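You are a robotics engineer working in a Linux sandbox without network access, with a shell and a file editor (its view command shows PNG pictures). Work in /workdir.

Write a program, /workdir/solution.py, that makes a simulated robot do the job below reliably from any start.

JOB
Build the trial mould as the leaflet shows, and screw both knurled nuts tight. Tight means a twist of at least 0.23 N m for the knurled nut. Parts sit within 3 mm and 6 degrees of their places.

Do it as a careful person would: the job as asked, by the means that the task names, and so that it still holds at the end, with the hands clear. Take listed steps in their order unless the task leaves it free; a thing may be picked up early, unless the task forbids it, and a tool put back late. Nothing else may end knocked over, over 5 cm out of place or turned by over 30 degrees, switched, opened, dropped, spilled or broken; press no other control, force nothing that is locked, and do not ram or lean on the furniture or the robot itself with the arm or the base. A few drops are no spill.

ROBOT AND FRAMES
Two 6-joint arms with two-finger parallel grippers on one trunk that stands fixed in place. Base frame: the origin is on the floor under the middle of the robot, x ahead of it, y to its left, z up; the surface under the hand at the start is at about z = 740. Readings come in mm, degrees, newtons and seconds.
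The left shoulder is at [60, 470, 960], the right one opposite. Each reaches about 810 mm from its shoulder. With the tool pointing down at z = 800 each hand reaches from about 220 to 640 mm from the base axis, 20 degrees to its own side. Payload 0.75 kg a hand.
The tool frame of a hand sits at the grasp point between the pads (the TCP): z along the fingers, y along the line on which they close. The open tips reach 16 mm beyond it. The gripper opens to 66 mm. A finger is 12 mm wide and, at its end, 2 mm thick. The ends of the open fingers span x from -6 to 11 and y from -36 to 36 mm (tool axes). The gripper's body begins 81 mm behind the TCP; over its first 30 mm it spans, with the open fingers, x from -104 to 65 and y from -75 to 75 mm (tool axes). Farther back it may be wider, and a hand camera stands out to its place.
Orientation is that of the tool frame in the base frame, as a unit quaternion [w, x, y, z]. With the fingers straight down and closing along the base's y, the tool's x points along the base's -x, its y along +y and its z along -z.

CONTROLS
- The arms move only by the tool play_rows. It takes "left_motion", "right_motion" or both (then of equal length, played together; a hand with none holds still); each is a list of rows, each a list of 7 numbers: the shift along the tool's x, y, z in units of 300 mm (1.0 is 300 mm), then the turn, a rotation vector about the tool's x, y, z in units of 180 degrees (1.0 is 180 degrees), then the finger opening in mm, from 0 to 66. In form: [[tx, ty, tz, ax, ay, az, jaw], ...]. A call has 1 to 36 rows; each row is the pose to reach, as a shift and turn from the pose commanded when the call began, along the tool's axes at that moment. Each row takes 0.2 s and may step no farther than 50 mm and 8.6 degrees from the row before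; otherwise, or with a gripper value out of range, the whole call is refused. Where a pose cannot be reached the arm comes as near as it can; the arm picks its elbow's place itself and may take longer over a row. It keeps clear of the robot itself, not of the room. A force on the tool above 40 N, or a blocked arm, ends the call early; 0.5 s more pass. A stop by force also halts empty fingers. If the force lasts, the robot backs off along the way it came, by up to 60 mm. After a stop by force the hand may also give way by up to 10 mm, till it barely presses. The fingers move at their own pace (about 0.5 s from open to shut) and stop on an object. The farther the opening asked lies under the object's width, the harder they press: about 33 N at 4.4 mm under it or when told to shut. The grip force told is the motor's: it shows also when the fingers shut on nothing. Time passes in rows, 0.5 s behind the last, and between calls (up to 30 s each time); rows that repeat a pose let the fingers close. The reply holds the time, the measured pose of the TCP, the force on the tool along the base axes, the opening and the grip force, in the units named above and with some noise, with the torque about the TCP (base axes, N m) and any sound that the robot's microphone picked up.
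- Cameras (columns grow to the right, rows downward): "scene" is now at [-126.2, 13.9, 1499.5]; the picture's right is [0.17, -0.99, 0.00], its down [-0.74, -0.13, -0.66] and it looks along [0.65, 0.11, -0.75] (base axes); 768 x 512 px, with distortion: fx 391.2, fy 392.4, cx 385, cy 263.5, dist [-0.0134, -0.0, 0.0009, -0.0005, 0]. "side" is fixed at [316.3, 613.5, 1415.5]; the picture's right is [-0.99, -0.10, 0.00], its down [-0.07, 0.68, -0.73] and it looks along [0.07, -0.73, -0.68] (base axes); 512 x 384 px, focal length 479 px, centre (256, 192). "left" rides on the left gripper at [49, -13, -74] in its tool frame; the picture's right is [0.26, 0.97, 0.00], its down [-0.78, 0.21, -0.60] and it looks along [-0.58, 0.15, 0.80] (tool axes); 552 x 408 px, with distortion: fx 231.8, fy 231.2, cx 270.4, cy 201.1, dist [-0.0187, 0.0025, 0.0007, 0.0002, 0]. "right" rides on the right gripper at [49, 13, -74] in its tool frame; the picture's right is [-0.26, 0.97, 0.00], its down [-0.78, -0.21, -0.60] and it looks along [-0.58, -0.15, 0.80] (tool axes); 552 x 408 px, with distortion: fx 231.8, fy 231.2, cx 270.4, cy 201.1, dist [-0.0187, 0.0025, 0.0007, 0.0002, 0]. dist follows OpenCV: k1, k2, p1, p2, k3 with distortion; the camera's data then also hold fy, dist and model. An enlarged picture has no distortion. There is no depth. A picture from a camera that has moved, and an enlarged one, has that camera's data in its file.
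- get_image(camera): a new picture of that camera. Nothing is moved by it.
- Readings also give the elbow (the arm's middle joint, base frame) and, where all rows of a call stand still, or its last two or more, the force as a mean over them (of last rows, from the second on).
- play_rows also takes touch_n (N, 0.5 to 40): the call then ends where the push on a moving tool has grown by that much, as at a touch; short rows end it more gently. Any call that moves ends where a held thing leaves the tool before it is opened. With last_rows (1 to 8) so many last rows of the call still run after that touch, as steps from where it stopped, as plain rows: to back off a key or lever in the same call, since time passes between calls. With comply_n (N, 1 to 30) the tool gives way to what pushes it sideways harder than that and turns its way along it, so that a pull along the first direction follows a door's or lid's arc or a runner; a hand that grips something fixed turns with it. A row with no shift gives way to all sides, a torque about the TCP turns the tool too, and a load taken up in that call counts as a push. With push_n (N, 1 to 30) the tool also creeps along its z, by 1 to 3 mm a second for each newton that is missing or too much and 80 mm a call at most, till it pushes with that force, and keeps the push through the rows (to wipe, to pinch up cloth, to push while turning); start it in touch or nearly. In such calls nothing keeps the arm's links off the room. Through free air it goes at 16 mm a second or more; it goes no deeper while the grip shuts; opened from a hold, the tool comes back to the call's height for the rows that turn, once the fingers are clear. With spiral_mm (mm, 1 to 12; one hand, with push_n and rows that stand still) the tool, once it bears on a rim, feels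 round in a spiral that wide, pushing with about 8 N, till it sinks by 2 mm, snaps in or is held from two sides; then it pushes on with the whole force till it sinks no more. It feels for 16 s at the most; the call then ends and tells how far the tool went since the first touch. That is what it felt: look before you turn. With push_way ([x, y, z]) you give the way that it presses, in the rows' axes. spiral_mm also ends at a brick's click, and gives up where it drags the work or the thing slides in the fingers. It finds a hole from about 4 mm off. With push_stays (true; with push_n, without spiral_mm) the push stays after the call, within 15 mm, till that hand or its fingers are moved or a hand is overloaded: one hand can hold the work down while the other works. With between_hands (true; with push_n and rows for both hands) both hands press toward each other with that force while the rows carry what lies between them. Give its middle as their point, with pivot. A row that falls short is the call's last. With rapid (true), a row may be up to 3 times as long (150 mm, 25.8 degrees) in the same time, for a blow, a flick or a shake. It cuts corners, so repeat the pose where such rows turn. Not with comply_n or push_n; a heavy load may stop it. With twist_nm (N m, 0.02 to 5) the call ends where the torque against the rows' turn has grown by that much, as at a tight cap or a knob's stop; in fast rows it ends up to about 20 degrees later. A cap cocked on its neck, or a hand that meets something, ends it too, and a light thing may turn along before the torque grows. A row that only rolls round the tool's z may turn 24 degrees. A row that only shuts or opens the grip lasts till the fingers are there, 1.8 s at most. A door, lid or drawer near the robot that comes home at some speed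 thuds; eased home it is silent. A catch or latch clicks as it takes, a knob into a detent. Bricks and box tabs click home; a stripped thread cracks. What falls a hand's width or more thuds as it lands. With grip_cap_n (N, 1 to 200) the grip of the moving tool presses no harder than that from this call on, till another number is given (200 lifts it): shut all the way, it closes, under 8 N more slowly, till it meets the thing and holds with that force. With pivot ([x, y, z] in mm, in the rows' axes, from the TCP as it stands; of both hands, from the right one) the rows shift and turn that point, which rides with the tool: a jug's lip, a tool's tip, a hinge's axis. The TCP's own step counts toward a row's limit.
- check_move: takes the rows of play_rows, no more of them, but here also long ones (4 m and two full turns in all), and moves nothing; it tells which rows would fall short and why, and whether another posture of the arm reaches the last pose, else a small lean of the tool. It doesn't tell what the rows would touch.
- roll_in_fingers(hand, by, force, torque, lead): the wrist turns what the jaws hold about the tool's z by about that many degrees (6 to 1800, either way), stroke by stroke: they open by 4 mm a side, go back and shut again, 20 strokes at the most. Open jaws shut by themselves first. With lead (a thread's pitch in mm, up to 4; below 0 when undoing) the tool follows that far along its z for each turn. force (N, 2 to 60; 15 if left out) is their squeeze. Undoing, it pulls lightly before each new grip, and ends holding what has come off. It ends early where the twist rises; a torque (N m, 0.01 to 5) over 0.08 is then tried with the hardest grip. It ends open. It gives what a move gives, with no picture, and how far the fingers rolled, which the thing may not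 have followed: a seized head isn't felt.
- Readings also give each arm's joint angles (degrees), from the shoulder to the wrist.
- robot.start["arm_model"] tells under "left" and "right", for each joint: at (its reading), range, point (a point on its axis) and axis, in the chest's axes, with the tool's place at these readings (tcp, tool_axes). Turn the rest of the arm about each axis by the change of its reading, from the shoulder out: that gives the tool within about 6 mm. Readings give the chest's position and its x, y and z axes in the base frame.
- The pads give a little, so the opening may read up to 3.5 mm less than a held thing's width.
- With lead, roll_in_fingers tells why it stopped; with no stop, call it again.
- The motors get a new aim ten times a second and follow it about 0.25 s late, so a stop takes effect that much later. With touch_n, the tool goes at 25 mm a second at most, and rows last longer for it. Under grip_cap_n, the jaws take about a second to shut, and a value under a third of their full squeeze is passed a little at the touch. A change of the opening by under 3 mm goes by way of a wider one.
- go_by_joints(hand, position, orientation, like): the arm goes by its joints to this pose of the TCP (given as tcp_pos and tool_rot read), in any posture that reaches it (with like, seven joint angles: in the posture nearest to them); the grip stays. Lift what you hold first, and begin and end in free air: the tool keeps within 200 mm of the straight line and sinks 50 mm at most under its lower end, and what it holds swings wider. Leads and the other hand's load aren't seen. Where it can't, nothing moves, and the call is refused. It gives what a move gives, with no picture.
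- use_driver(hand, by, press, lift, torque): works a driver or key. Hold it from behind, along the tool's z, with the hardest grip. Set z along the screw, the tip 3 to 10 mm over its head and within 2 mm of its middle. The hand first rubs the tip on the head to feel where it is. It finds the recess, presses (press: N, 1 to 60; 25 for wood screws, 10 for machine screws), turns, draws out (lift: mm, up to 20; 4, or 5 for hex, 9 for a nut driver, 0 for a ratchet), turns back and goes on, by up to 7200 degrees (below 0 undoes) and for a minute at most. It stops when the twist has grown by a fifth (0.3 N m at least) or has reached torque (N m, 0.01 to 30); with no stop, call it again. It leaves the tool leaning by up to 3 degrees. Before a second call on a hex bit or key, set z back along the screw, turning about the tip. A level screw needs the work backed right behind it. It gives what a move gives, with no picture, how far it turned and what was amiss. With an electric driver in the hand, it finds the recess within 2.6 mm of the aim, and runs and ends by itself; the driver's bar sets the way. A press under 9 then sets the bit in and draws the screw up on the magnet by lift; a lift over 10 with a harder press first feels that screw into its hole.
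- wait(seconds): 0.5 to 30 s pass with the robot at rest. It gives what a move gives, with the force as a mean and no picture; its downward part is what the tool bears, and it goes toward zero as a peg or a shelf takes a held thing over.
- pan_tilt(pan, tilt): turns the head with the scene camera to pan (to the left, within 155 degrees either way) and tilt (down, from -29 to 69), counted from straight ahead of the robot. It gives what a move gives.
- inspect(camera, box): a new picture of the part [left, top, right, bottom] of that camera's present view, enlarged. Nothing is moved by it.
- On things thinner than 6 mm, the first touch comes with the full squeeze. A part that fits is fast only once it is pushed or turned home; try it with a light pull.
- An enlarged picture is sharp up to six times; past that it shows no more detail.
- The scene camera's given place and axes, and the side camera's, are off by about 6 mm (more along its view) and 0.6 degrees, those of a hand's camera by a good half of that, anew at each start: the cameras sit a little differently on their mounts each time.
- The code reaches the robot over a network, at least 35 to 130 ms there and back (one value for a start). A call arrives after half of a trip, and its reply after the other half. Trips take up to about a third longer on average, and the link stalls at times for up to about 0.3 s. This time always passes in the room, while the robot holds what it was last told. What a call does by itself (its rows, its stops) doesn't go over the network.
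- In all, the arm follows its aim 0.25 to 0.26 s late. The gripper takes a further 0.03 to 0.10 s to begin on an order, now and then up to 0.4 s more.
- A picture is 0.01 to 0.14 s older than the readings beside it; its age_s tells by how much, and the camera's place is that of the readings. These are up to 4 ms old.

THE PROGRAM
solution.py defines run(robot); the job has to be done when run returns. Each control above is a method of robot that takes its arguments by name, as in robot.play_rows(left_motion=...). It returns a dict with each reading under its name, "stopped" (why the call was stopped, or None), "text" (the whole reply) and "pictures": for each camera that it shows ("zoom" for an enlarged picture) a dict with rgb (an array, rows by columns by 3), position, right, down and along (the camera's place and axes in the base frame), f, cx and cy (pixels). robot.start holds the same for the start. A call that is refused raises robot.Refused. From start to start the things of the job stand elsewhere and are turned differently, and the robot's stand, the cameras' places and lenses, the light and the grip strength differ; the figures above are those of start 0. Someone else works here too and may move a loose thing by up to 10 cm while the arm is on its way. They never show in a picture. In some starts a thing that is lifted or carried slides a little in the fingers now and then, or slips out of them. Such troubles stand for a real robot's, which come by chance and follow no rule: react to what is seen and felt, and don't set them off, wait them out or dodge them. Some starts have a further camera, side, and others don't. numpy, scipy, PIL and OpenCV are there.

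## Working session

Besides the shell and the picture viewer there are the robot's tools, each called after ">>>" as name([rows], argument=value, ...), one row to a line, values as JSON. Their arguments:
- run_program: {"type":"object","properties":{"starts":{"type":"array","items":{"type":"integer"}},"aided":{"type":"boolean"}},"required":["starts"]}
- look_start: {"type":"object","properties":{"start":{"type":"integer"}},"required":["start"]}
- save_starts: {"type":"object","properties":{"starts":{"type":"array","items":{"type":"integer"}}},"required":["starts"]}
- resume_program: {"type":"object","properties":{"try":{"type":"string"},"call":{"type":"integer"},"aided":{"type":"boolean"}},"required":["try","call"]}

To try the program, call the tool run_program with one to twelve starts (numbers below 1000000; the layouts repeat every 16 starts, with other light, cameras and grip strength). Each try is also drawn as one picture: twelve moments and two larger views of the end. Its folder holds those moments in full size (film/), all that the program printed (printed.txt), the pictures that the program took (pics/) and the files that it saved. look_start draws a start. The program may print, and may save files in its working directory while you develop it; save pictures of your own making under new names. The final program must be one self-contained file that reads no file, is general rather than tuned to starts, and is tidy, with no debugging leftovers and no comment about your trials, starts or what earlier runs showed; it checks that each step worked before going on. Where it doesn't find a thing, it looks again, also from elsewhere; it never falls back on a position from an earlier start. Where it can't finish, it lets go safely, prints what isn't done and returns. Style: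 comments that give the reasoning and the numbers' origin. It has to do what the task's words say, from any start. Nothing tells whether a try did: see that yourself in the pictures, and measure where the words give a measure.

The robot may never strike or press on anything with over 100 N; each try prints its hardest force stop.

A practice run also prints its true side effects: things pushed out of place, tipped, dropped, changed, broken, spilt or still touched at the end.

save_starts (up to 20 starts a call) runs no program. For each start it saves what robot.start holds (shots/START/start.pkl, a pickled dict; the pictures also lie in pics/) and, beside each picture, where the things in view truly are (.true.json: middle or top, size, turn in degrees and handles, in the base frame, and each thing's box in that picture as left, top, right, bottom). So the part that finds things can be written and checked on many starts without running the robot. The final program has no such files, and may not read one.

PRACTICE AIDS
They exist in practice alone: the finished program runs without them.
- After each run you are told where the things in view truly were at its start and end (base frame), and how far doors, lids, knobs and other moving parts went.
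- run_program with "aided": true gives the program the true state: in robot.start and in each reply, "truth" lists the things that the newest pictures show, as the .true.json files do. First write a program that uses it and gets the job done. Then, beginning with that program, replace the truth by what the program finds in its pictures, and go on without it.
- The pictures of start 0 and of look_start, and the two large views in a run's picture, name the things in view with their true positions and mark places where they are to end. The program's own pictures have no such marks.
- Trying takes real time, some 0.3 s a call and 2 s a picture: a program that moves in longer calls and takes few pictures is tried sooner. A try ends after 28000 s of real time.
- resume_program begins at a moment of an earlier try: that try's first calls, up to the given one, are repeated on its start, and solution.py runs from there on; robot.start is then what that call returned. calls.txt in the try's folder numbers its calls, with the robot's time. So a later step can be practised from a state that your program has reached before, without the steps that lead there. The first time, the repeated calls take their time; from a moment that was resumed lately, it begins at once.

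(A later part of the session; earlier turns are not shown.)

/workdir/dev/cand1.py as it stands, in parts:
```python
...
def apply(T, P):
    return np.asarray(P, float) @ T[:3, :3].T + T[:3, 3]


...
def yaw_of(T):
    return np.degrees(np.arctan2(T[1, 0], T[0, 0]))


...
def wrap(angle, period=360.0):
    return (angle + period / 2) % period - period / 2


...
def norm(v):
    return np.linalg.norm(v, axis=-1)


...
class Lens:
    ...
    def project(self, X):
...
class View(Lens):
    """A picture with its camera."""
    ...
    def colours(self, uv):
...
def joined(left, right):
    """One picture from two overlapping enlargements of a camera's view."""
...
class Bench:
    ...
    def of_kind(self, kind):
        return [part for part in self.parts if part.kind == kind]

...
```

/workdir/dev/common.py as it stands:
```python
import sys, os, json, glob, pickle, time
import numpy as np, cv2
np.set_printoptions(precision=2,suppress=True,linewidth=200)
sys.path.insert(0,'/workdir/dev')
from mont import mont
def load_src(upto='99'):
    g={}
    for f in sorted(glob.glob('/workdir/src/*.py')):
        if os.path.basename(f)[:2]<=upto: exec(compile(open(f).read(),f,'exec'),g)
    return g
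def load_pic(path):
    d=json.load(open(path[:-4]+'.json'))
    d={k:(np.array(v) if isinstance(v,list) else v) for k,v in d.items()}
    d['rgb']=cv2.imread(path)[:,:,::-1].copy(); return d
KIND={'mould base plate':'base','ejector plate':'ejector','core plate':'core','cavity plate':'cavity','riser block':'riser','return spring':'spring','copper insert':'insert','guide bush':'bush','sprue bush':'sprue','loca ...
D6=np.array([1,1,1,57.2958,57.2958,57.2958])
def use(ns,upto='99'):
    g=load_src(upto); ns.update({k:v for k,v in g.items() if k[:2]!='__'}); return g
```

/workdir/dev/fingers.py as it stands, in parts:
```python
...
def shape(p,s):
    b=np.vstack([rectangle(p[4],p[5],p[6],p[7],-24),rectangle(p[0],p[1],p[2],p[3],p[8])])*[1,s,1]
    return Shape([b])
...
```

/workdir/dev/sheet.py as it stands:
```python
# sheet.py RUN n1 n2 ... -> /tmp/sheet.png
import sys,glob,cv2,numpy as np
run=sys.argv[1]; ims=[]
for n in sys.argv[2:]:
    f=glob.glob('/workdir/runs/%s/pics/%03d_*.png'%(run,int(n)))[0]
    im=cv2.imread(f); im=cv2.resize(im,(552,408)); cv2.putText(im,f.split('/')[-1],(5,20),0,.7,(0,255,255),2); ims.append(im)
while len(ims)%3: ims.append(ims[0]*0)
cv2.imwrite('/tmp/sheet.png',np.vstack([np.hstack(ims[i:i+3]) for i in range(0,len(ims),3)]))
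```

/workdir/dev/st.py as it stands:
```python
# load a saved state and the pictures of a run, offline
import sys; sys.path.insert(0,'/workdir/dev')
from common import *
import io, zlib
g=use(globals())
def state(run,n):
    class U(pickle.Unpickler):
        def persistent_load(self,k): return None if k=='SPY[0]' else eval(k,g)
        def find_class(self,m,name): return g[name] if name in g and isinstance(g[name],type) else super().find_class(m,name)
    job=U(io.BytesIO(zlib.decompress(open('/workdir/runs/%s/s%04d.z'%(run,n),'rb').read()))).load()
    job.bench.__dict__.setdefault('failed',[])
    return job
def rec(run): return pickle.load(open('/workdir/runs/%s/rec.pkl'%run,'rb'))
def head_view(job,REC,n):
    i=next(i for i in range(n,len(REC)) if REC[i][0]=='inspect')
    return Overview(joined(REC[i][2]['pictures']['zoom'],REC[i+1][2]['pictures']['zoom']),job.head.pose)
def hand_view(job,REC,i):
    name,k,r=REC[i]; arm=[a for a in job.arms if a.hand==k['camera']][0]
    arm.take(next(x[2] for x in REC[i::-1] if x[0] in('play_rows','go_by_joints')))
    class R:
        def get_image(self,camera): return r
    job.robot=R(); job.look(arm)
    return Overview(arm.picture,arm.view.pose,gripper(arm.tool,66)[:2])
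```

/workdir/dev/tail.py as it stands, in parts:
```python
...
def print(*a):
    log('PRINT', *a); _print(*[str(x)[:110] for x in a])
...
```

>>> run_program(starts=[200,201,202,203,204,205])

```text
start 200: the program ran to its end; ended at 1514 s after 812 calls; force stops 0; side effects: none; picture: runs/048_start200/film.png
truly, at the start (base frame, mm): mould base plate middle [490.0, -44.0, 796.0], turned -88.0 degrees; ejector plate middle [313.0, 177.0, 770.0], turned -130.0 degrees; core plate middle [420.0, 145.0, 749.0], turned -92.0 degrees; cavity plate middle [533.0, 156.0, 750.0], turned -81.0 degrees; riser block middle [283.0, 45.0, 756.0], turned 70.0 degrees; return spring middle [489.0, -205.0, 750.0], turned -72.0 degrees; copper insert middle [318.0, -74.0, 750.0], turned 163.0 degrees; guide bush middle [565.0, -54.0, 753.0], turned 83.0 degrees; riser block middle [391.0, -260.0, 756.0], turned -115.0 degrees; return spring middle [380.0, -111.0, 750.0], turned -158.0 degrees; copper insert middle [399.0, 32.0, 750.0], turned -38.0 degrees; guide bush middle [507.0, -255.0, 753.0], turned -109.0 degrees; sprue bush middle [287.0, -17.0, 755.0], turned 121.0 degrees; locating ring middle [296.0, -291.0, 745.0], turned 62.0 degrees; knurled nut middle [561.0, -244.0, 748.0], turned -41.0 degrees; knurled nut middle [434.0, -175.0, 748.0], turned -55.0 degrees
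truly, at the end (base frame, mm): mould base plate middle [445.0, -188.0, 796.0], turned -103.0 degrees; ejector plate middle [445.0, -189.0, 786.0], turned 76.0 degrees; core plate middle [445.0, -188.0, 797.0], turned 77.0 degrees; cavity plate middle [445.0, -188.0, 816.0], turned -103.0 degrees; riser block middle [434.0, -237.0, 772.0], turned -103.0 degrees; return spring middle [429.0, -185.0, 778.0], turned 34.0 degrees; copper insert middle [450.0, -167.0, 806.0], turned -103.0 degrees; guide bush middle [434.0, -237.0, 823.0], turned 156.0 degrees; riser block middle [456.0, -140.0, 772.0], turned -103.0 degrees; return spring middle [460.0, -192.0, 778.0], turned -110.0 degrees; copper insert middle [441.0, -208.0, 806.0], turned -103.0 degrees; guide bush middle [456.0, -140.0, 823.0], turned -58.0 degrees; sprue bush middle [445.0, -189.0, 825.0], turned -162.0 degrees; locating ring middle [446.0, -189.0, 831.0], turned 94.0 degrees; knurled nut middle [434.0, -237.0, 844.0], turned -55.0 degrees; knurled nut middle [456.0, -140.0, 844.0], turned -85.0 degrees
The mould is built, its nuts tight.

start 201: the program ran to its end; ended at 1353 s after 728 calls; force stops 0; side effects: none; picture: runs/048_start201/film.png
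truly, at the start (base frame, mm): mould base plate middle [573.0, -5.0, 796.0], turned -97.0 degrees; ejector plate middle [365.0, 240.0, 770.0], turned 39.0 degrees; core plate middle [474.0, 216.0, 749.0], turned -95.0 degrees; cavity plate middle [570.0, 213.0, 750.0], turned -96.0 degrees; riser block middle [386.0, 151.0, 756.0], turned 96.0 degrees; return spring middle [436.0, -205.0, 750.0], turned 44.0 degrees; copper insert middle [353.0, -262.0, 750.0], turned 26.0 degrees; guide bush middle [479.0, -76.0, 753.0], turned -147.0 degrees; riser block middle [362.0, 17.0, 756.0], turned 99.0 degrees; return spring middle [318.0, -53.0, 750.0], turned 60.0 degrees; copper insert middle [464.0, 96.0, 750.0], turned -172.0 degrees; guide bush middle [389.0, -142.0, 753.0], turned -20.0 degrees; sprue bush middle [306.0, 96.0, 755.0], turned 64.0 degrees; locating ring middle [541.0, -158.0, 745.0], turned 51.0 degrees; knurled nut middle [558.0, -248.0, 748.0], turned -169.0 degrees; knurled nut middle [404.0, 93.0, 748.0], turned 34.0 degrees
truly, at the end (base frame, mm): mould base plate middle [460.0, -186.0, 796.0], turned -109.0 degrees; ejector plate middle [460.0, -186.0, 786.0], turned -109.0 degrees; core plate middle [460.0, -185.0, 797.0], turned -108.0 degrees; cavity plate middle [461.0, -186.0, 816.0], turned -109.0 degrees; riser block middle [444.0, -234.0, 772.0], turned -109.0 degrees; return spring middle [445.0, -181.0, 778.0], turned 68.0 degrees; copper insert middle [468.0, -165.0, 806.0], turned 72.0 degrees; guide bush middle [476.0, -139.0, 823.0], turned -126.0 degrees; riser block middle [475.0, -139.0, 772.0], turned 71.0 degrees; return spring middle [475.0, -191.0, 778.0], turned 71.0 degrees; copper insert middle [454.0, -205.0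, 806.0], turned 72.0 degrees; guide bush middle [444.0, -234.0, 823.0], turned 38.0 degrees; sprue bush middle [461.0, -186.0, 825.0], turned 83.0 degrees; locating ring middle [461.0, -186.0, 831.0], turned 33.0 degrees; knurled nut middle [476.0, -138.0, 844.0], turned -146.0 degrees; knurled nut middle [444.0, -233.0, 844.0], turned 0.0 degrees
Looking again: not where it was: spring.
The mould is built, its nuts tight.

start 202: the program ran to its end; ended at 1275 s after 674 calls; force stops 0; side effects: tm rest was pushed out of place; picture: runs/048_start202/film.png
truly, at the start (base frame, mm): mould base plate middle [500.0, -11.0, 796.0], turned -89.0 degrees; ejector plate middle [322.0, 188.0, 770.0], turned 4.0 degrees; core plate middle [413.0, 165.0, 749.0], turned -93.0 degrees; cavity plate middle [551.0, 167.0, 750.0], turned -92.0 degrees; riser block middle [330.0, 106.0, 756.0], turned 155.0 degrees; return spring middle [415.0, -116.0, 750.0], turned 60.0 degrees; copper insert middle [537.0, -161.0, 750.0], turned 138.0 degrees; guide bush middle [274.0, -107.0, 753.0], turned -140.0 degrees; riser block middle [302.0, 38.0, 756.0], turned 76.0 degrees; return spring middle [321.0, -7.0, 750.0], turned -34.0 degrees; copper insert middle [330.0, -160.0, 750.0], turned -11.0 degrees; guide bush middle [651.0, -279.0, 753.0], turned -62.0 degrees; sprue bush middle [407.0, 42.0, 755.0], turned -26.0 degrees; locating ring middle [299.0, -235.0, 745.0], turned 147.0 degrees; knurled nut middle [470.0, -318.0, 748.0], turned 53.0 degrees; knurled nut middle [373.0, -293.0, 748.0], turned 97.0 degrees
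truly, at the end (base frame, mm): mould base plate middle [473.0, -182.0, 796.0], turned -92.0 degrees; ejector plate middle [473.0, -182.0, 786.0], turned -92.0 degrees; core plate middle [474.0, -181.0, 797.0], turned -93.0 degrees; cavity plate middle [474.0, -182.0, 816.0], turned -92.0 degrees; riser block middle [471.0, -232.0, 772.0], turned -93.0 degrees; return spring middle [457.0, -182.0, 778.0], turned 148.0 degrees; copper insert middle [473.0, -202.0, 806.0], turned -92.0 degrees; guide bush middle [476.0, -132.0, 823.0], turned -52.0 degrees; riser block middle [476.0, -132.0, 772.0], turned 88.0 degrees; return spring middle [489.0, -182.0, 778.0], turned -19.0 degrees; copper insert middle [475.0, -160.0, 806.0], turned 88.0 degrees; guide bush middle [471.0, -232.0, 823.0], turned 38.0 degrees; sprue bush middle [474.0, -182.0, 825.0], turned 27.0 degrees; locating ring middle [475.0, -183.0, 831.0], turned 170.0 degrees; knurled nut middle [471.0, -232.0, 844.0], turned 70.0 degrees; knurled nut middle [475.0, -132.0, 844.0], turned 160.0 degrees
Looking again: the right arm stopped in row 9 (right hand): the held thing left the tool; the commanded pose is now the measured one.
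The mould is built, its nuts tight.

start 203: the program ran to its end; ended at 1445 s after 811 calls; force stops 0; side effects: none; picture: runs/048_start203/film.png
truly, at the start (base frame, mm): mould base plate middle [590.0, -75.0, 796.0], turned -90.0 degrees; ejector plate middle [382.0, 148.0, 770.0], turned 123.0 degrees; core plate middle [506.0, 110.0, 749.0], turned -63.0 degrees; cavity plate middle [640.0, 101.0, 750.0], turned -95.0 degrees; riser block middle [394.0, 55.0, 756.0], turned 71.0 degrees; return spring middle [461.0, -151.0, 750.0], turned -98.0 degrees; copper insert middle [391.0, -285.0, 750.0], turned 157.0 degrees; guide bush middle [590.0, -226.0, 753.0], turned -47.0 degrees; riser block middle [445.0, -35.0, 756.0], turned 18.0 degrees; return spring middle [486.0, -289.0, 750.0], turned 103.0 degrees; copper insert middle [368.0, -177.0, 750.0], turned -52.0 degrees; guide bush middle [656.0, -343.0, 753.0], turned 154.0 degrees; sprue bush middle [619.0, -278.0, 755.0], turned -125.0 degrees; locating ring middle [485.0, -214.0, 745.0], turned 106.0 degrees; knurled nut middle [664.0, -108.0, 748.0], turned 27.0 degrees; knurled nut middle [497.0, 1.0, 748.0], turned -92.0 degrees
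truly, at the end (base frame, mm): mould base plate middle [503.0, -238.0, 796.0], turned -117.0 degrees; ejector plate middle [503.0, -238.0, 786.0], turned 62.0 degrees; core plate middle [503.0, -238.0, 797.0], turned -117.0 degrees; cavity plate middle [503.0, -238.0, 816.0], turned -118.0 degrees; riser block middle [480.0, -282.0, 772.0], turned -117.0 degrees; return spring middle [517.0, -245.0, 778.0], turned -53.0 degrees; copper insert middle [513.0, -219.0, 806.0], turned 63.0 degrees; guide bush middle [526.0, -194.0, 823.0], turned -115.0 degrees; riser block middle [527.0, -193.0, 772.0], turned 63.0 degrees; return spring middle [489.0, -230.0, 778.0], turned 154.0 degrees; copper insert middle [493.0, -256.0, 806.0], turned -118.0 degrees; guide bush middle [480.0, -282.0, 823.0], turned -161.0 degrees; sprue bush middle [502.0, -238.0, 825.0], turned -61.0 degrees; locating ring middle [502.0, -238.0, 831.0], turned 111.0 degrees; knurled nut middle [480.0, -282.0, 844.0], turned 98.0 degrees; knurled nut middle [526.0, -194.0, 844.0], turned -120.0 degrees
Looking again: not where it was: core.
Looking again: the right arm stopped in row 11 (right hand): the held thing left the tool; the commanded pose is now the measured one.
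The mould is built, its nuts tight.

start 204: the program ran to its end; ended at 1373 s after 743 calls; force stops 0; side effects: none; picture: runs/048_start204/film.png
truly, at the start (base frame, mm): mould base plate middle [518.0, -19.0, 796.0], turned -82.0 degrees; ejector plate middle [317.0, 193.0, 770.0], turned 95.0 degrees; core plate middle [414.0, 158.0, 749.0], turned -86.0 degrees; cavity plate middle [539.0, 172.0, 750.0], turned -98.0 degrees; riser block middle [395.0, 32.0, 756.0], turned 10.0 degrees; return spring middle [335.0, -186.0, 750.0], turned -10.0 degrees; copper insert middle [483.0, -199.0, 750.0], turned 23.0 degrees; guide bush middle [322.0, -74.0, 753.0], turned -118.0 degrees; riser block middle [312.0, 112.0, 756.0], turned 93.0 degrees; return spring middle [341.0, -21.0, 750.0], turned -95.0 degrees; copper insert middle [441.0, -141.0, 750.0], turned -95.0 degrees; guide bush middle [389.0, -266.0, 753.0], turned -77.0 degrees; sprue bush middle [320.0, 27.0, 755.0], turned 132.0 degrees; locating ring middle [321.0, -242.0, 745.0], turned 108.0 degrees; knurled nut middle [551.0, -175.0, 748.0], turned 69.0 degrees; knurled nut middle [457.0, -260.0, 748.0], turned -100.0 degrees
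truly, at the end (base frame, mm): mould base plate middle [450.0, -163.0, 796.0], turned -106.0 degrees; ejector plate middle [450.0, -163.0, 786.0], turned 74.0 degrees; core plate middle [450.0, -162.0, 797.0], turned 74.0 degrees; cavity plate middle [450.0, -163.0, 816.0], turned -105.0 degrees; riser block middle [464.0, -114.0, 772.0], turned -106.0 degrees; return spring middle [434.0, -158.0, 778.0], turned 14.0 degrees; copper insert middle [445.0, -182.0, 806.0], turned 74.0 degrees; guide bush middle [436.0, -211.0, 823.0], turned 176.0 degrees; riser block middle [437.0, -211.0, 772.0], turned 74.0 degrees; return spring middle [465.0, -167.0, 778.0], turned -79.0 degrees; copper insert middle [456.0, -142.0, 806.0], turned -106.0 degrees; guide bush middle [463.0, -115.0, 823.0], turned 39.0 degrees; sprue bush middle [451.0, -163.0, 825.0], turned 116.0 degrees; locating ring middle [451.0, -163.0, 831.0], turned 142.0 degrees; knurled nut middle [436.0, -211.0, 844.0], turned 23.0 degrees; knurled nut middle [463.0, -114.0, 844.0], turned -106.0 degrees
The mould is built, its nuts tight.

start 205: the program ran to its end; ended at 1247 s after 702 calls; force stops 0; side effects: none; picture: runs/048_start205/film.png
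truly, at the start (base frame, mm): mould base plate middle [558.0, -85.0, 796.0], turned -83.0 degrees; ejector plate middle [444.0, -1.0, 770.0], turned 101.0 degrees; core plate middle [460.0, 123.0, 749.0], turned -88.0 degrees; cavity plate middle [578.0, 102.0, 750.0], turned -79.0 degrees; riser block middle [351.0, 36.0, 756.0], turned -168.0 degrees; return spring middle [550.0, -231.0, 750.0], turned 4.0 degrees; copper insert middle [337.0, -135.0, 750.0], turned 83.0 degrees; guide bush middle [335.0, -365.0, 753.0], turned -146.0 degrees; riser block middle [355.0, -47.0, 756.0], turned 44.0 degrees; return spring middle [380.0, -166.0, 750.0], turned 86.0 degrees; copper insert middle [550.0, -298.0, 750.0], turned 16.0 degrees; guide bush middle [591.0, -213.0, 753.0], turned -82.0 degrees; sprue bush middle [326.0, -205.0, 755.0], turned 27.0 degrees; locating ring middle [450.0, -303.0, 745.0], turned 145.0 degrees; knurled nut middle [496.0, -234.0, 748.0], turned -78.0 degrees; knurled nut middle [459.0, -163.0, 748.0], turned -58.0 degrees
truly, at the end (base frame, mm): mould base plate middle [516.0, -239.0, 796.0], turned -106.0 degrees; ejector plate middle [516.0, -239.0, 786.0], turned -106.0 degrees; core plate middle [516.0, -238.0, 797.0], turned -106.0 degrees; cavity plate middle [516.0, -239.0, 816.0], turned -106.0 degrees; riser block middle [502.0, -287.0, 772.0], turned -106.0 degrees; return spring middle [501.0, -234.0, 778.0], turned 97.0 degrees; copper insert middle [522.0, -218.0, 806.0], turned 74.0 degrees; guide bush middle [529.0, -191.0, 823.0], turned -92.0 degrees; riser block middle [529.0, -191.0, 772.0], turned 74.0 degrees; return spring middle [531.0, -243.0, 778.0], turned 119.0 degrees; copper insert middle [511.0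, -258.0, 806.0], turned 74.0 degrees; guide bush middle [502.0, -287.0, 823.0], turned -79.0 degrees; sprue bush middle [516.0, -239.0, 825.0], turned 52.0 degrees; locating ring middle [516.0, -240.0, 831.0], turned -172.0 degrees; knurled nut middle [529.0, -191.0, 844.0], turned -118.0 degrees; knurled nut middle [502.0, -287.0, 844.0], turned -8.0 degrees
The mould is built, its nuts tight.
```

View /workdir/runs/048_start202/film.png

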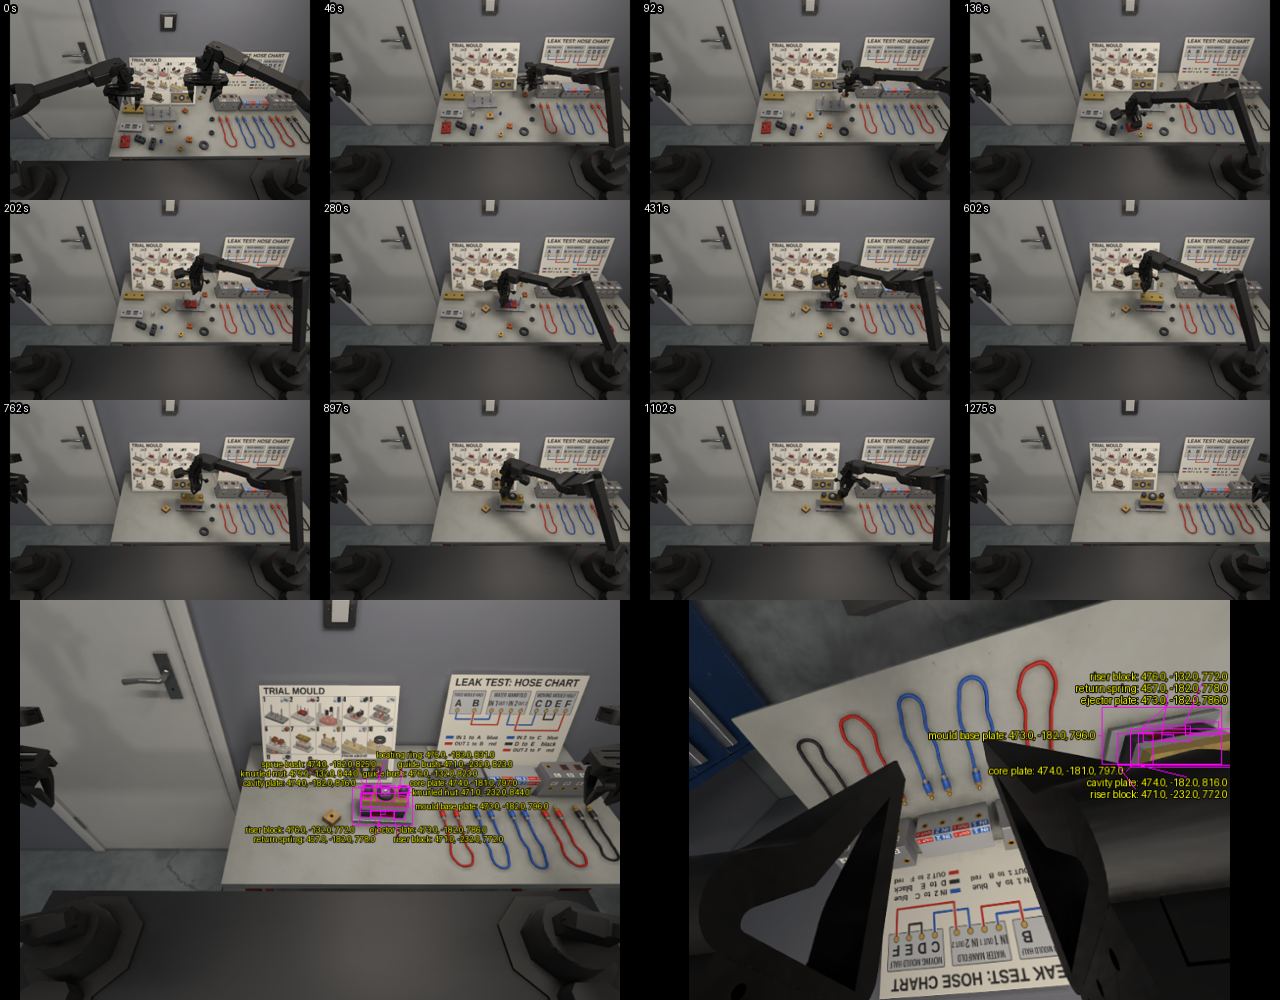

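```bash
cd /workdir; ls runs/048_start202 runs/048_start202/film; ls runs/048_start202/pics/*.png | xargs -n1 basename | head -50 | tr '\n' ' '
```

```text
runs/048_start202:
calls.txt
film
film.png
pics
printed.txt
solution.py

runs/048_start202/film:
00_0s.png
01_46s.png
02_92s.png
03_136s.png
04_202s.png
05_280s.png
06_431s.png
07_602s.png
08_762s.png
09_897s.png
10_1102s.png
11_1275s.png
000_left.png 000_right.png 000_scene.png 000_side.png 007_scene.png 008_zoom.png 009_zoom.png 012_right.png 014_right.png 022_right.png 031_right.png 045_right.png 057_right.png 069_right.png 072_right.png 076_left.png 079_left.png 088_left.png 097_right.png 111_zoom.png 112_zoom.png 115_right.png 123_right.png 126_right.png 128_right.png 134_right.png 137_right.png 144_right.png 146_right.png 149_right.png 156_right.png 158_right.png 165_right.png 167_right.png 170_right.png 177_right.png 179_right.png 188_right.png 192_right.png 195_right.png 212_right.png 216_left.png 223_left.png 232_right.png 240_right.png 244_right.png 246_right.png 264_right.png 267_left.png 275_left.png xargs: basename: terminated by signal 13
```

```bash
cd /workdir; python dev/sheet.py 048_start202 9 45 57 69 72 97 112 115 123; grep -n "" runs/048_start202/calls.txt | sed -n '30,105p' | awk '{printf "%s:%s ", $2,substr($4,1,1)}'
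```

```text
59.5:p 61.3:p 63.1:p 64.1:p 65.2:p 66.1:p 66.9:p 67.0:g 68.1:p 69.1:p 70.7:p 72.5:p 74.3:p 75.7:p 76.5:p 77.3:p 78.1:p 78.2:g 79.3:p 80.3:p 81.7:p 83.5:p 85.3:p 86.7:p 87.5:p 88.3:p 89.3:p 89.4:g 92.2:p 92.3:g 97.4:p 101.5:p 101.5:g 104.8:p 104.9:g 107.1:p 109.0:p 111.0:p 112.0:p 113.5:p 117.0:p 117.1:g 118.5:p 119.3:p 120.3:p 121.3:p 123.0:p 129.1:p 133.8:p 133.8:g 136.0:p 137.8:p 139.6:p 140.4:p 141.4:p 143.0:p 145.4:p 146.5:p 147.3:p 148.1:g 151.5:p 151.6:i 151.7:i 159.9:p 160.0:g 167.4:p 169.2:p 171.3:p 172.3:p 173.9:p 176.3:p 176.4:g 178.6:p 178.7:g 180.9:p 181.0:g 
```

View /tmp/sheet.png

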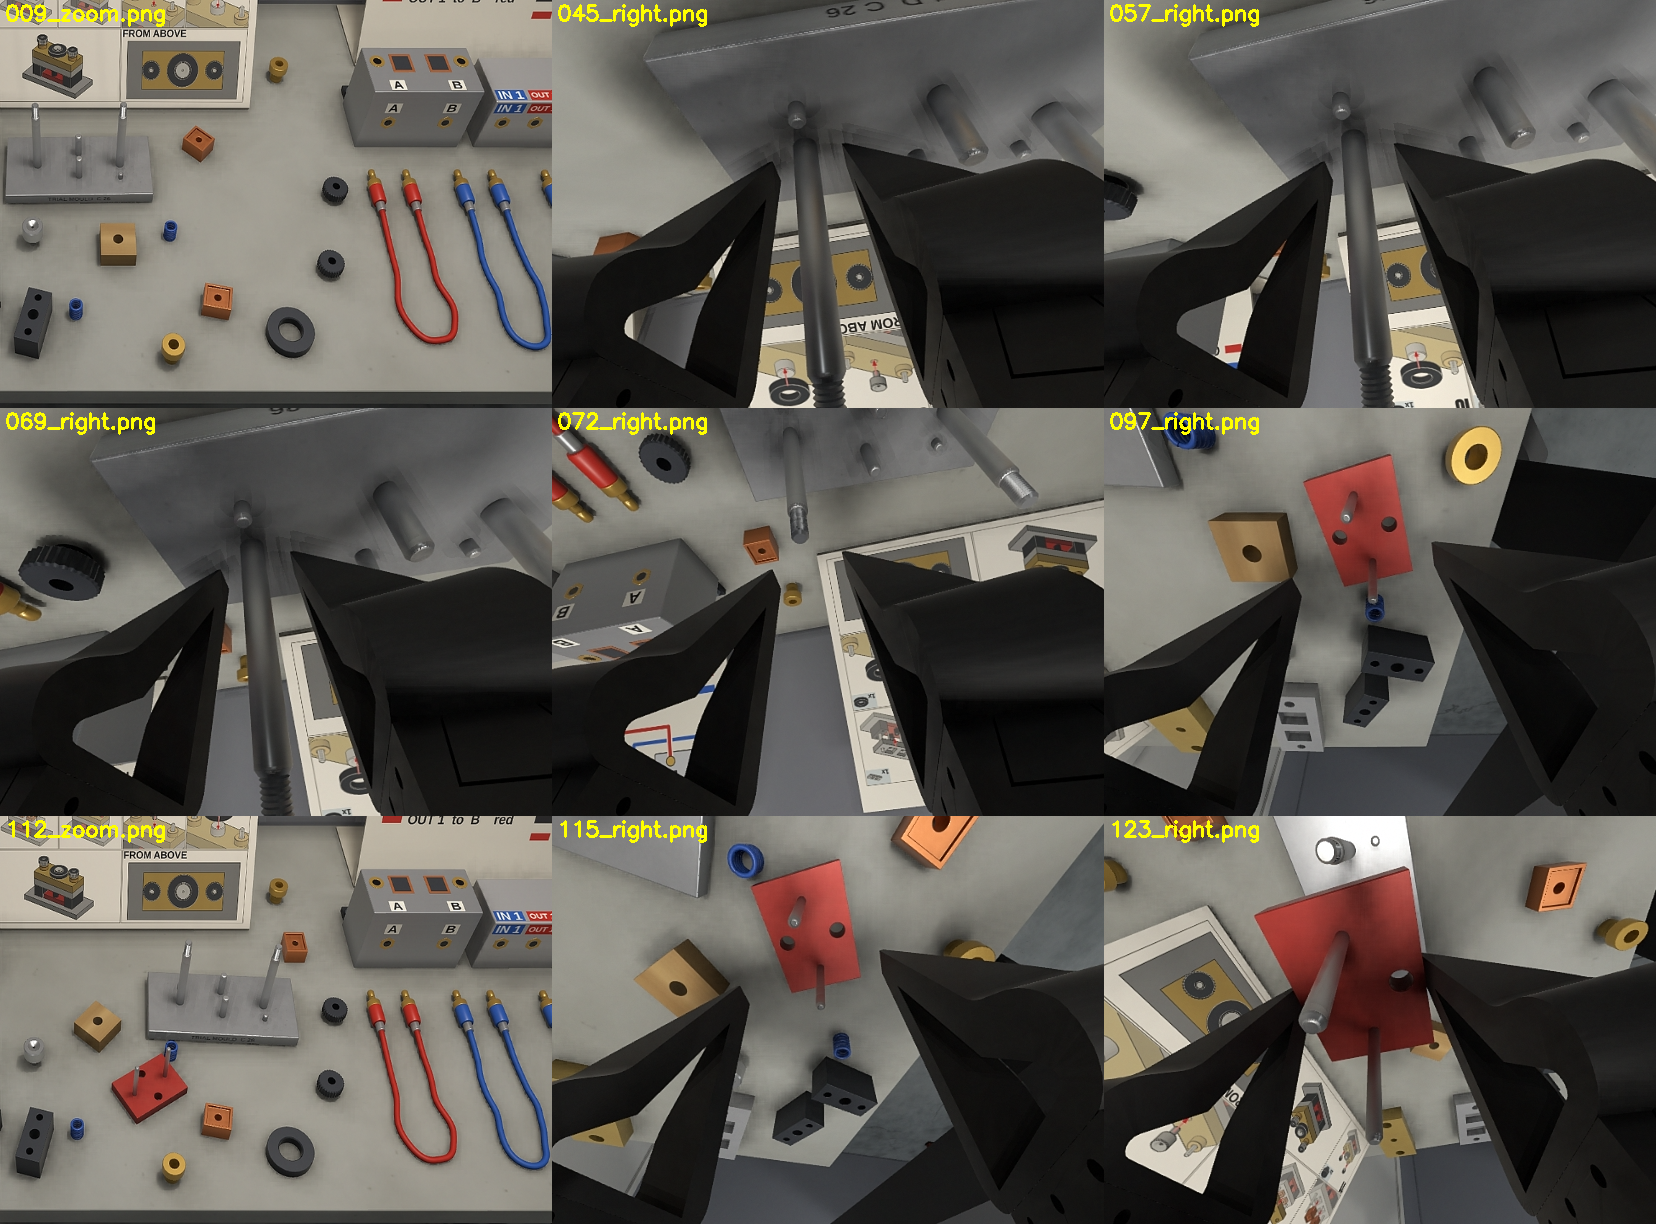

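```bash
cd /workdir; cat > /tmp/a.py <<'E'
import sys; sys.path.insert(0,'dev')
from st import *
tiles=[]
for d in sorted(glob.glob('runs/04[347]_*')):
    run=d[5:]; ns=sorted(int(os.path.basename(f)[1:5]) for f in glob.glob(d+'/s*.z'))
    a,b=state(run,ns[0]),state(run,ns[-1])
    A,B=a.bench.of_kind('block'),b.bench.of_kind('block')
    if not (A and B): print(run,'no block',len(A),len(B)); continue
    print(run[4:],'%.0f mm %.0f deg (yaw %.0f)'%(norm(A[0].place-B[0].place),wrap(yaw_of(B[0].pose)-yaw_of(A[0].pose),90),yaw_of(A[0].pose)),end=' | ')
    z=sorted(glob.glob(d+'/pics/*_zoom.png'))[:2]
    v=View(joined(load_pic(z[0]),load_pic(z[1])),a.head.pose)
    gx=np.linspace(-26,26,156); X=apply(A[0].pose,np.dstack([*np.meshgrid(gx,gx),np.full((156,156),19)]))
    im=v.colours(v.project(X)); m=im[40:120,40:120].mean()
    tiles.append(np.clip((im-m)*2.5+128,0,255).astype(np.uint8)[:,:,::-1])
while len(tiles)%9: tiles.append(tiles[0]*0)
cv2.imwrite('/tmp/s.png',np.vstack([np.hstack(tiles[i:i+9]) for i in range(0,len(tiles),9)]))
a=cv2.imread('runs/048_start202/pics/097_right.png')[80:200,80:220]; b=cv2.imread('runs/048_start202/pics/115_right.png')[100:220,60:200]
c=cv2.imread('runs/048_start202/pics/009_zoom.png'); e=cv2.imread('runs/048_start202/pics/112_zoom.png'); k=c.shape[1]/552; h=c.shape[0]/408
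cut=lambda im,x,y: im[int(y*h)-45:int(y*h)+45,int(x*k)-52:int(x*k)+53]
cv2.imwrite('/tmp/s2.png',np.hstack([cv2.resize(x,(420,360),interpolation=cv2.INTER_CUBIC) for x in (cut(c,118,244),a,cut(e,97,1026-816),b)]))
E
python /tmp/a.py
```

```text
start120 1 mm -0 deg (yaw 90) | start121 1 mm -0 deg (yaw 90) | start122 16 mm -3 deg (yaw 0) | start123 0 mm 0 deg (yaw -1) | start124 1 mm 1 deg (yaw -1) | start125 1 mm 0 deg (yaw 90) | start126 0 mm 0 deg (yaw -0) | start127 0 mm -0 deg (yaw 1) | start128 0 mm 0 deg (yaw 90) | start129 0 mm -0 deg (yaw -0) | start130 1 mm 0 deg (yaw -0) | start131 1 mm 1 deg (yaw 89) | start132 0 mm 0 deg (yaw 90) | start133 9 mm -13 deg (yaw 90) | start134 0 mm -0 deg (yaw 1) | start135 1 mm 0 deg (yaw 90) | start136 24 mm -23 deg (yaw 89) | 
```

View /tmp/s.png

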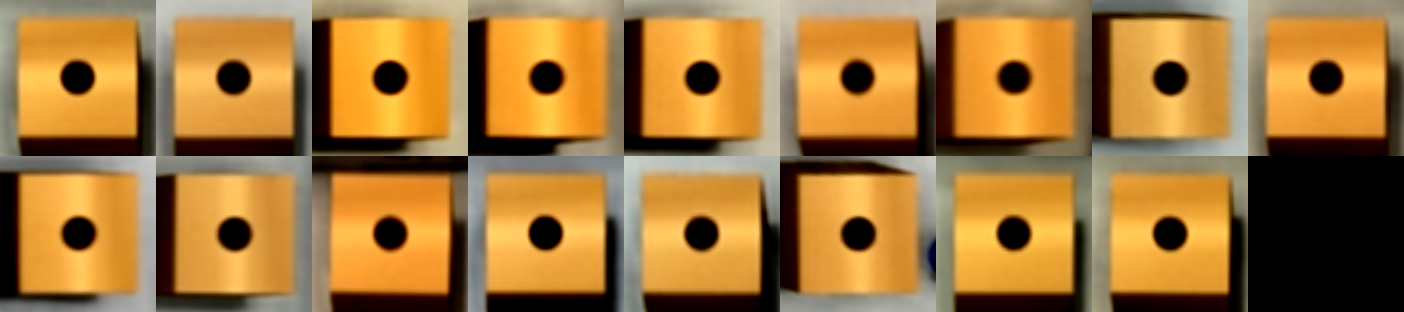

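View /tmp/s2.png

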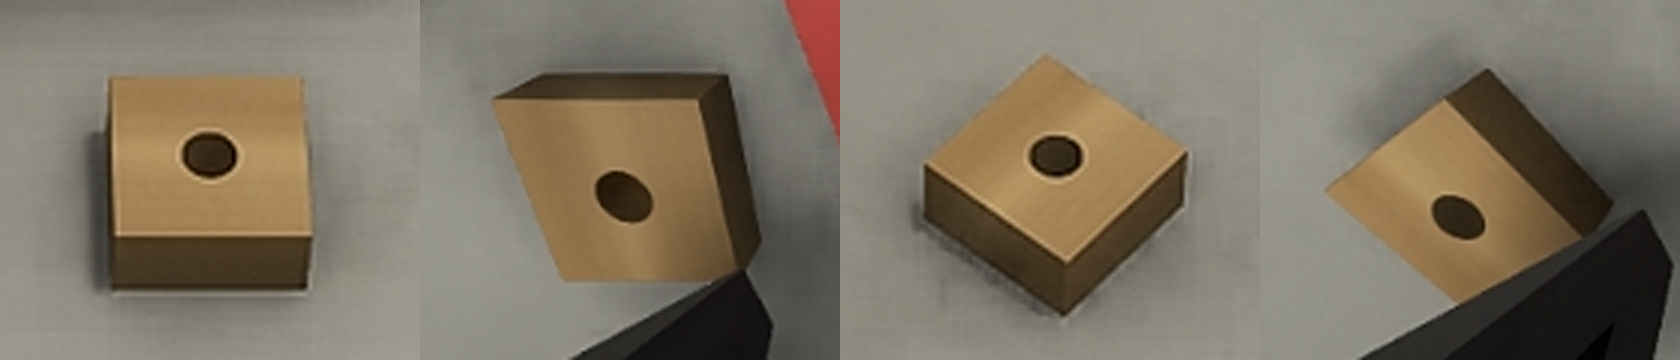

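```bash
cd /workdir; wc -l src/*.py; cat src/80_job.py
```

```text
    21 src/00_head.py
    78 src/10_geom.py
    97 src/20_shape.py
   118 src/25_parts.py
   292 src/30_view.py
   251 src/35_find.py
    48 src/40_kin.py
   122 src/42_hand.py
   214 src/50_arm.py
   184 src/55_bench.py
   271 src/60_plan.py
   217 src/65_eyes.py
   347 src/70_hands.py
   251 src/80_job.py
  2511 total


# --------------------------------------------------------------------------
# The job
# --------------------------------------------------------------------------

class Job(Hands):
    """Decides what goes where, and in which order.

    The base stands where neither arm can hold its tool upright, which fitting
    and screwing need. So one arm, the builder, first pulls the base towards
    itself, and parts beyond its reach are brought to it as they are needed.
    """

    builder = reach = None      # the arm, and how near to it the far pillar is to come
    fitting = False             # whether a part is on its way to the mould

    def set_aside(self, part, keep_out, far_cost=1.5, pinned=()):
        """Sets a part down outside keep_out, or else moves one thing that
        hinders that. far_cost is for a place beyond the builder's reach."""
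        # A part that is askew may hide what it lies on.
        keep_out = keep_out | footprint(self.bench.mould, 10) | footprint([part] * part.askew, 25)
        planner = Planner(self.bench, part, pinned)
        arms = sorted(self.arms, key=lambda arm: arm is not self.builder)
        shift = (planner.shift(arms, keep_out, far_cost)
                 or Planner(self.bench, part, pinned, cramped=True).shift(arms, keep_out, far_cost))
        if shift is None and part.kind in ("core", "cavity"):
            # Too far to be gripped: pulled till a tilt of 24 degrees will do.
            arm = min(self.arms, key=lambda arm: arm.distance(part.place))
            tow = planner.tow(arm, [(0, 0)], min(UPRIGHT_REACH + 35, arm.distance(part.place) - 20))
            if tow:
                return self.tow_or_make_way(part, tow, pinned)
        if shift is None or shift.in_way and len(pinned) > 3:
            if part in self.bench.stuck:
                if part.strayed:
                    self.forget(part)
                raise Trouble(f"there is no way to move the {part.name}")
            return self.bench.stuck.append(part)
        if shift.in_way:
            keep_out = keep_out | footprint([part, Body(part.shape, shift.pose)], 16)
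            return self.set_aside(shift.in_way[0], keep_out, pinned=(*pinned, part))
        part.set_aside += bool(pinned)
        return self.carry(part, shift)

    def tow_or_make_way(self, part, tow, pinned=()):
        if not tow.in_way:
            return self.tow(part, tow)
        way = footprint([Body(part.shape, pose) for pose in [part.pose] + tow.poses], 12)
        return self.set_aside(max(tow.in_way, key=lambda p: p.shape.radius), way,
                              pinned=(*pinned, part))

    def can_grip(self, part, mould):
        planner = Planner(self.bench, part, mould=mould)
        holds = (planner.hold(arm, GRIPS[part.kind], tilt) for tilt in TILTS for arm in self.arms)
        return any(hold and hold.cost < 4 + bother(hold.in_way) for hold in holds)

    def base_tow(self, arm, reach):
        """A way to pull the base, with the parts that the mould would then shut
        in counted as in the way. Those that can't be had at all cost much."""
        tow = Planner(self.bench, self.bench.mould[0]).tow(arm, PILLARS, reach)
        if tow is None:
            return None
        finished = Body(FINISHED, tow.poses[-1])
        shut_in = [p for p in self.bench.loose
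                   if norm(p.place - finished.place) < 220 and p not in tow.in_way
                   and not self.can_grip(p, [finished]) and self.can_grip(p, [])]
        early = [p for p in shut_in if self.can_grip(p, self.bench.mould)]
        beyond = sum(arm.distance(p.place) > UPRIGHT_REACH for p in self.bench.loose)
        return tow._replace(in_way=tow.in_way + early, cost=tow.cost + beyond + bother(early)
                            + 30 * (len(shut_in) - len(early)))

    def base_in_reach(self):
        """Whether the builder reaches both pillars; if not, takes a step to that end."""
        base = self.bench.mould[0]
        pillars = apply(base.pose, PILLARS)
        if self.builder and self.builder.distance(pillars).max() < self.reach + 14:
            self.bench.finished = Body(FINISHED, base.pose)
            return True
        ways = [(self.builder, self.reach)] if self.builder else itertools.product(
            self.arms, UPRIGHT_REACH - np.array([6, 30, 55]))
        tows = [(tow, reach) for arm, reach in ways for tow in [self.base_tow(arm, reach)] if tow]
        if not tows:
            raise Trouble("there is no way to pull the base within reach")
        tow, self.reach = min(tows, key=lambda pair: pair[0].cost)
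        self.builder, self.bench.finished = tow.arm, Body(FINISHED, tow.poses[-1])
        self.tow_or_make_way(base, tow)
        return False

    def fitting_hold(self, part):
        """The builder's hold for fitting a part; if it has none, takes a step to that end."""
        hold = Planner(self.bench, part).hold(self.builder, GRIPS[part.kind][:1])
        if part.fallen or part.askew or hold is None or hold.cost - bother(hold.in_way) > 2.9:
            self.set_aside(part, footprint([]), far_cost=12)
        elif hold.in_way:
            self.set_aside(hold.in_way[0], footprint([part], 20), pinned=(part,))
        else:
            return hold
        return None

    def advance(self):
        """Makes one move towards the leaflet's next step."""
        if self.bench.step_lacks:
            raise Trouble(f"not to be found: {', '.join(self.bench.lacking)}")
        if not self.base_in_reach():
            return
        # What is askew may lie on the mould, or on a part that is needed sooner.
        if askew := [p for p in self.bench.loose if p.askew and p not in self.bench.stuck]:
            self.set_aside(max(askew, key=lambda p: p.top), footprint([]), far_cost=12)
            return
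        arm, step = self.builder, self.bench.step
        part = min((p for p in self.bench.loose if p.kind == step.kind),
                   key=lambda p: (p.on_table, p in self.bench.stuck, arm.distance(p.place)))
        if part.kind == "nut" and norm(part.place - self.bench.seat(step)[:3, 3]) < 10:
            # It may have taken its thread, so it mustn't be lifted.
            self.fitting = True
            self.look_at_seat()
            self.leave_seated(arm, part)
        elif hold := self.fitting_hold(part):
            self.pick(arm, part, hold)
            self.fitting = True
            self.fit(arm, step)
        self.fitting = False

    def look_at_seat(self, yaw=0):
        seat = self.bench.seat(self.bench.step)
        self.builder.jaw = 38.0
        self.inspect_from(self.builder, tool_at(np.r_[seat[:2, 3], TABLE + PILLAR_TOP + 18],
                                                wrap(yaw_of(seat), 180) + yaw, 0))

    def clear_hands(self):
        """Puts back what a hand still holds, lets go, and parks both arms."""
        for arm in self.arms:
            if arm.held and arm.squeezes and arm.width > arm.jaw + 4:
                self.set_down(arm, arm.taken_from)
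            elif arm.held:
                self.bench.parts.remove(arm.held)
            arm.take_load(0)
            if not arm.in_step:
                # What stopped it may have been learnt as sag, and would spoil the guess.
                arm.sag = arm.SAG.copy()
                arm.lose_step()
            if arm.held or arm.squeezes:
                self.let_go(arm)
        for arm in sorted(self.arms, key=lambda arm: -arm.read[0, 3]):
            self.park(arm)

    def behind_mould(self):
        """Two poses of the builder, well apart, from which its camera shows most
        of the table that the mould hides from the head."""
        arm, mould, relief = self.builder, self.bench.mould, self.bench.relief()
        around, views = np.arange(-144, 145, 12), []
        spots = mould[0].place + list(itertools.product(around, around, [10]))
        spots = spots[hidden_by(mould, spots, self.head.eye)]
        for x, y, yaw, tilt in itertools.product(around[4:-4:4], around[4:-4:4],
                                                 range(0, 360, 30), (0, 24, -24)):
            T = tool_at(mould[0].place + (x, y, 140), yaw, tilt)
            if arm.reaches(T) and relief.depth(apply(T, gripper_skin(66)), 15) <= 0:
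                lens = Lens(self.robot.start["pictures"][arm.hand], T @ arm.mount)
                hidden = hidden_by(mould + gripper(T, 66, 8)[:2], spots, lens.eye)
                views.append((lens.inside(lens.project(spots[~hidden]), 30).sum(), T))
        poses = [T for _, T in sorted(views, key=lambda view: -view[0])]
        return poses[:1] + [T for T in poses if norm(gap(poses[0], T)[:3]) > 80][:1]

    def stations(self):
        """Where the hands' cameras show the bench between them, at about a pixel
        to the millimetre."""
        if len(self.bench.mould) > 1:
            yield from ((self.builder, T) for T in self.behind_mould())
        for x, y, yaw in (300, 90, -50), (400, 170, 0), (280, 170, 0), (480, 200, 0):
            for arm in self.arms:
                yield arm, tool_at(np.array([x, y * arm.side, TABLE + 150]), yaw * arm.side, 0)

    def search(self):
        """Looks from nearer by till no part is lacking, and returns the views."""
        views, stations = [], self.stations()
        while self.bench.lacking and (station := next(stations, None)):
            arm, T = station
            arm.jaw = 66.0
            self.inspect_from(arm, T)
            views.append(Overview(arm.picture, arm.view.pose, gripper(arm.tool, 66)[:2]))
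            self.find_lacking(views[-1], self.SURE, self.LIKELY)
        return views

    def begin(self):
        for arm in self.arms:
            arm.follow(np.linspace(arm.q, inverse(arm.shoulder, arm.parking), 8)[1:])
            arm.resync()
        view = self.first_overview()
        self.bench.chart(view)
        if self.search():
            self.bench.chart(view)
        self.begun = True

    def survey(self):
        """Finds out anew where everything is, with the head and then from above."""
        bench = self.bench
        self.clear_hands()
        view = self.overview()
        self.check_parts(view)
        self.find_lacking(view, self.SURE)
        for yaw in (0, 40, -40):
            if self.fitting and bench.step and bench.step.kind in bench.lacking:
                self.look_at_seat(yaw)
                self.fitting = not self.check_seat(self.builder, self.SEATED)
        self.find_lacking(view, self.FOUND, self.LIKELY)
        for view in [view] + self.search():
            # A faint likeness is better than none, and is checked before any grip.
            if bench.step_lacks:
                self.find_lacking(view, self.FOUND, self.FOUND)
        if bench.step_lacks:
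            self.mirages.clear()

    def build(self):
        """Goes on till the leaflet is through, or one of its steps has met with a dozen
        troubles. A step takes two or three moves; ten each would be going round in circles."""
        troubles, surveyed = collections.Counter(), []
        for _ in range(10 * len(STEPS)):
            try:
                if not self.begun:
                    self.begin()
                if surveyed != self.bench.lacking or self.bench.step_lacks:
                    self.survey()
                    surveyed = self.bench.lacking
                if self.bench.step is None:
                    return
                self.advance()
            except Trouble as trouble:
                print(f"Looking again: {trouble}.")
                troubles[self.bench.step] += 1
                surveyed = None
                if troubles[self.bench.step] == 12:
                    return

    def finish(self):
        for _ in range(3):
            try:
                self.clear_hands()
                break
            except Trouble as trouble:
                print(f"While clearing the hands: {trouble}.")
        left = [KINDS[step.kind].name for step in STEPS[max(0, len(self.bench.mould) - 1):]]
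        print(f"Not fitted: {', '.join(left)}." if left else "The mould is built, its nuts tight.")


def run(robot):
    job = Job(robot)
    try:
        job.build()
    except Exception as error:      # whatever it was, the hands still have to let go safely
        print(f"Stopped by {error!r}.")
    job.finish()
```

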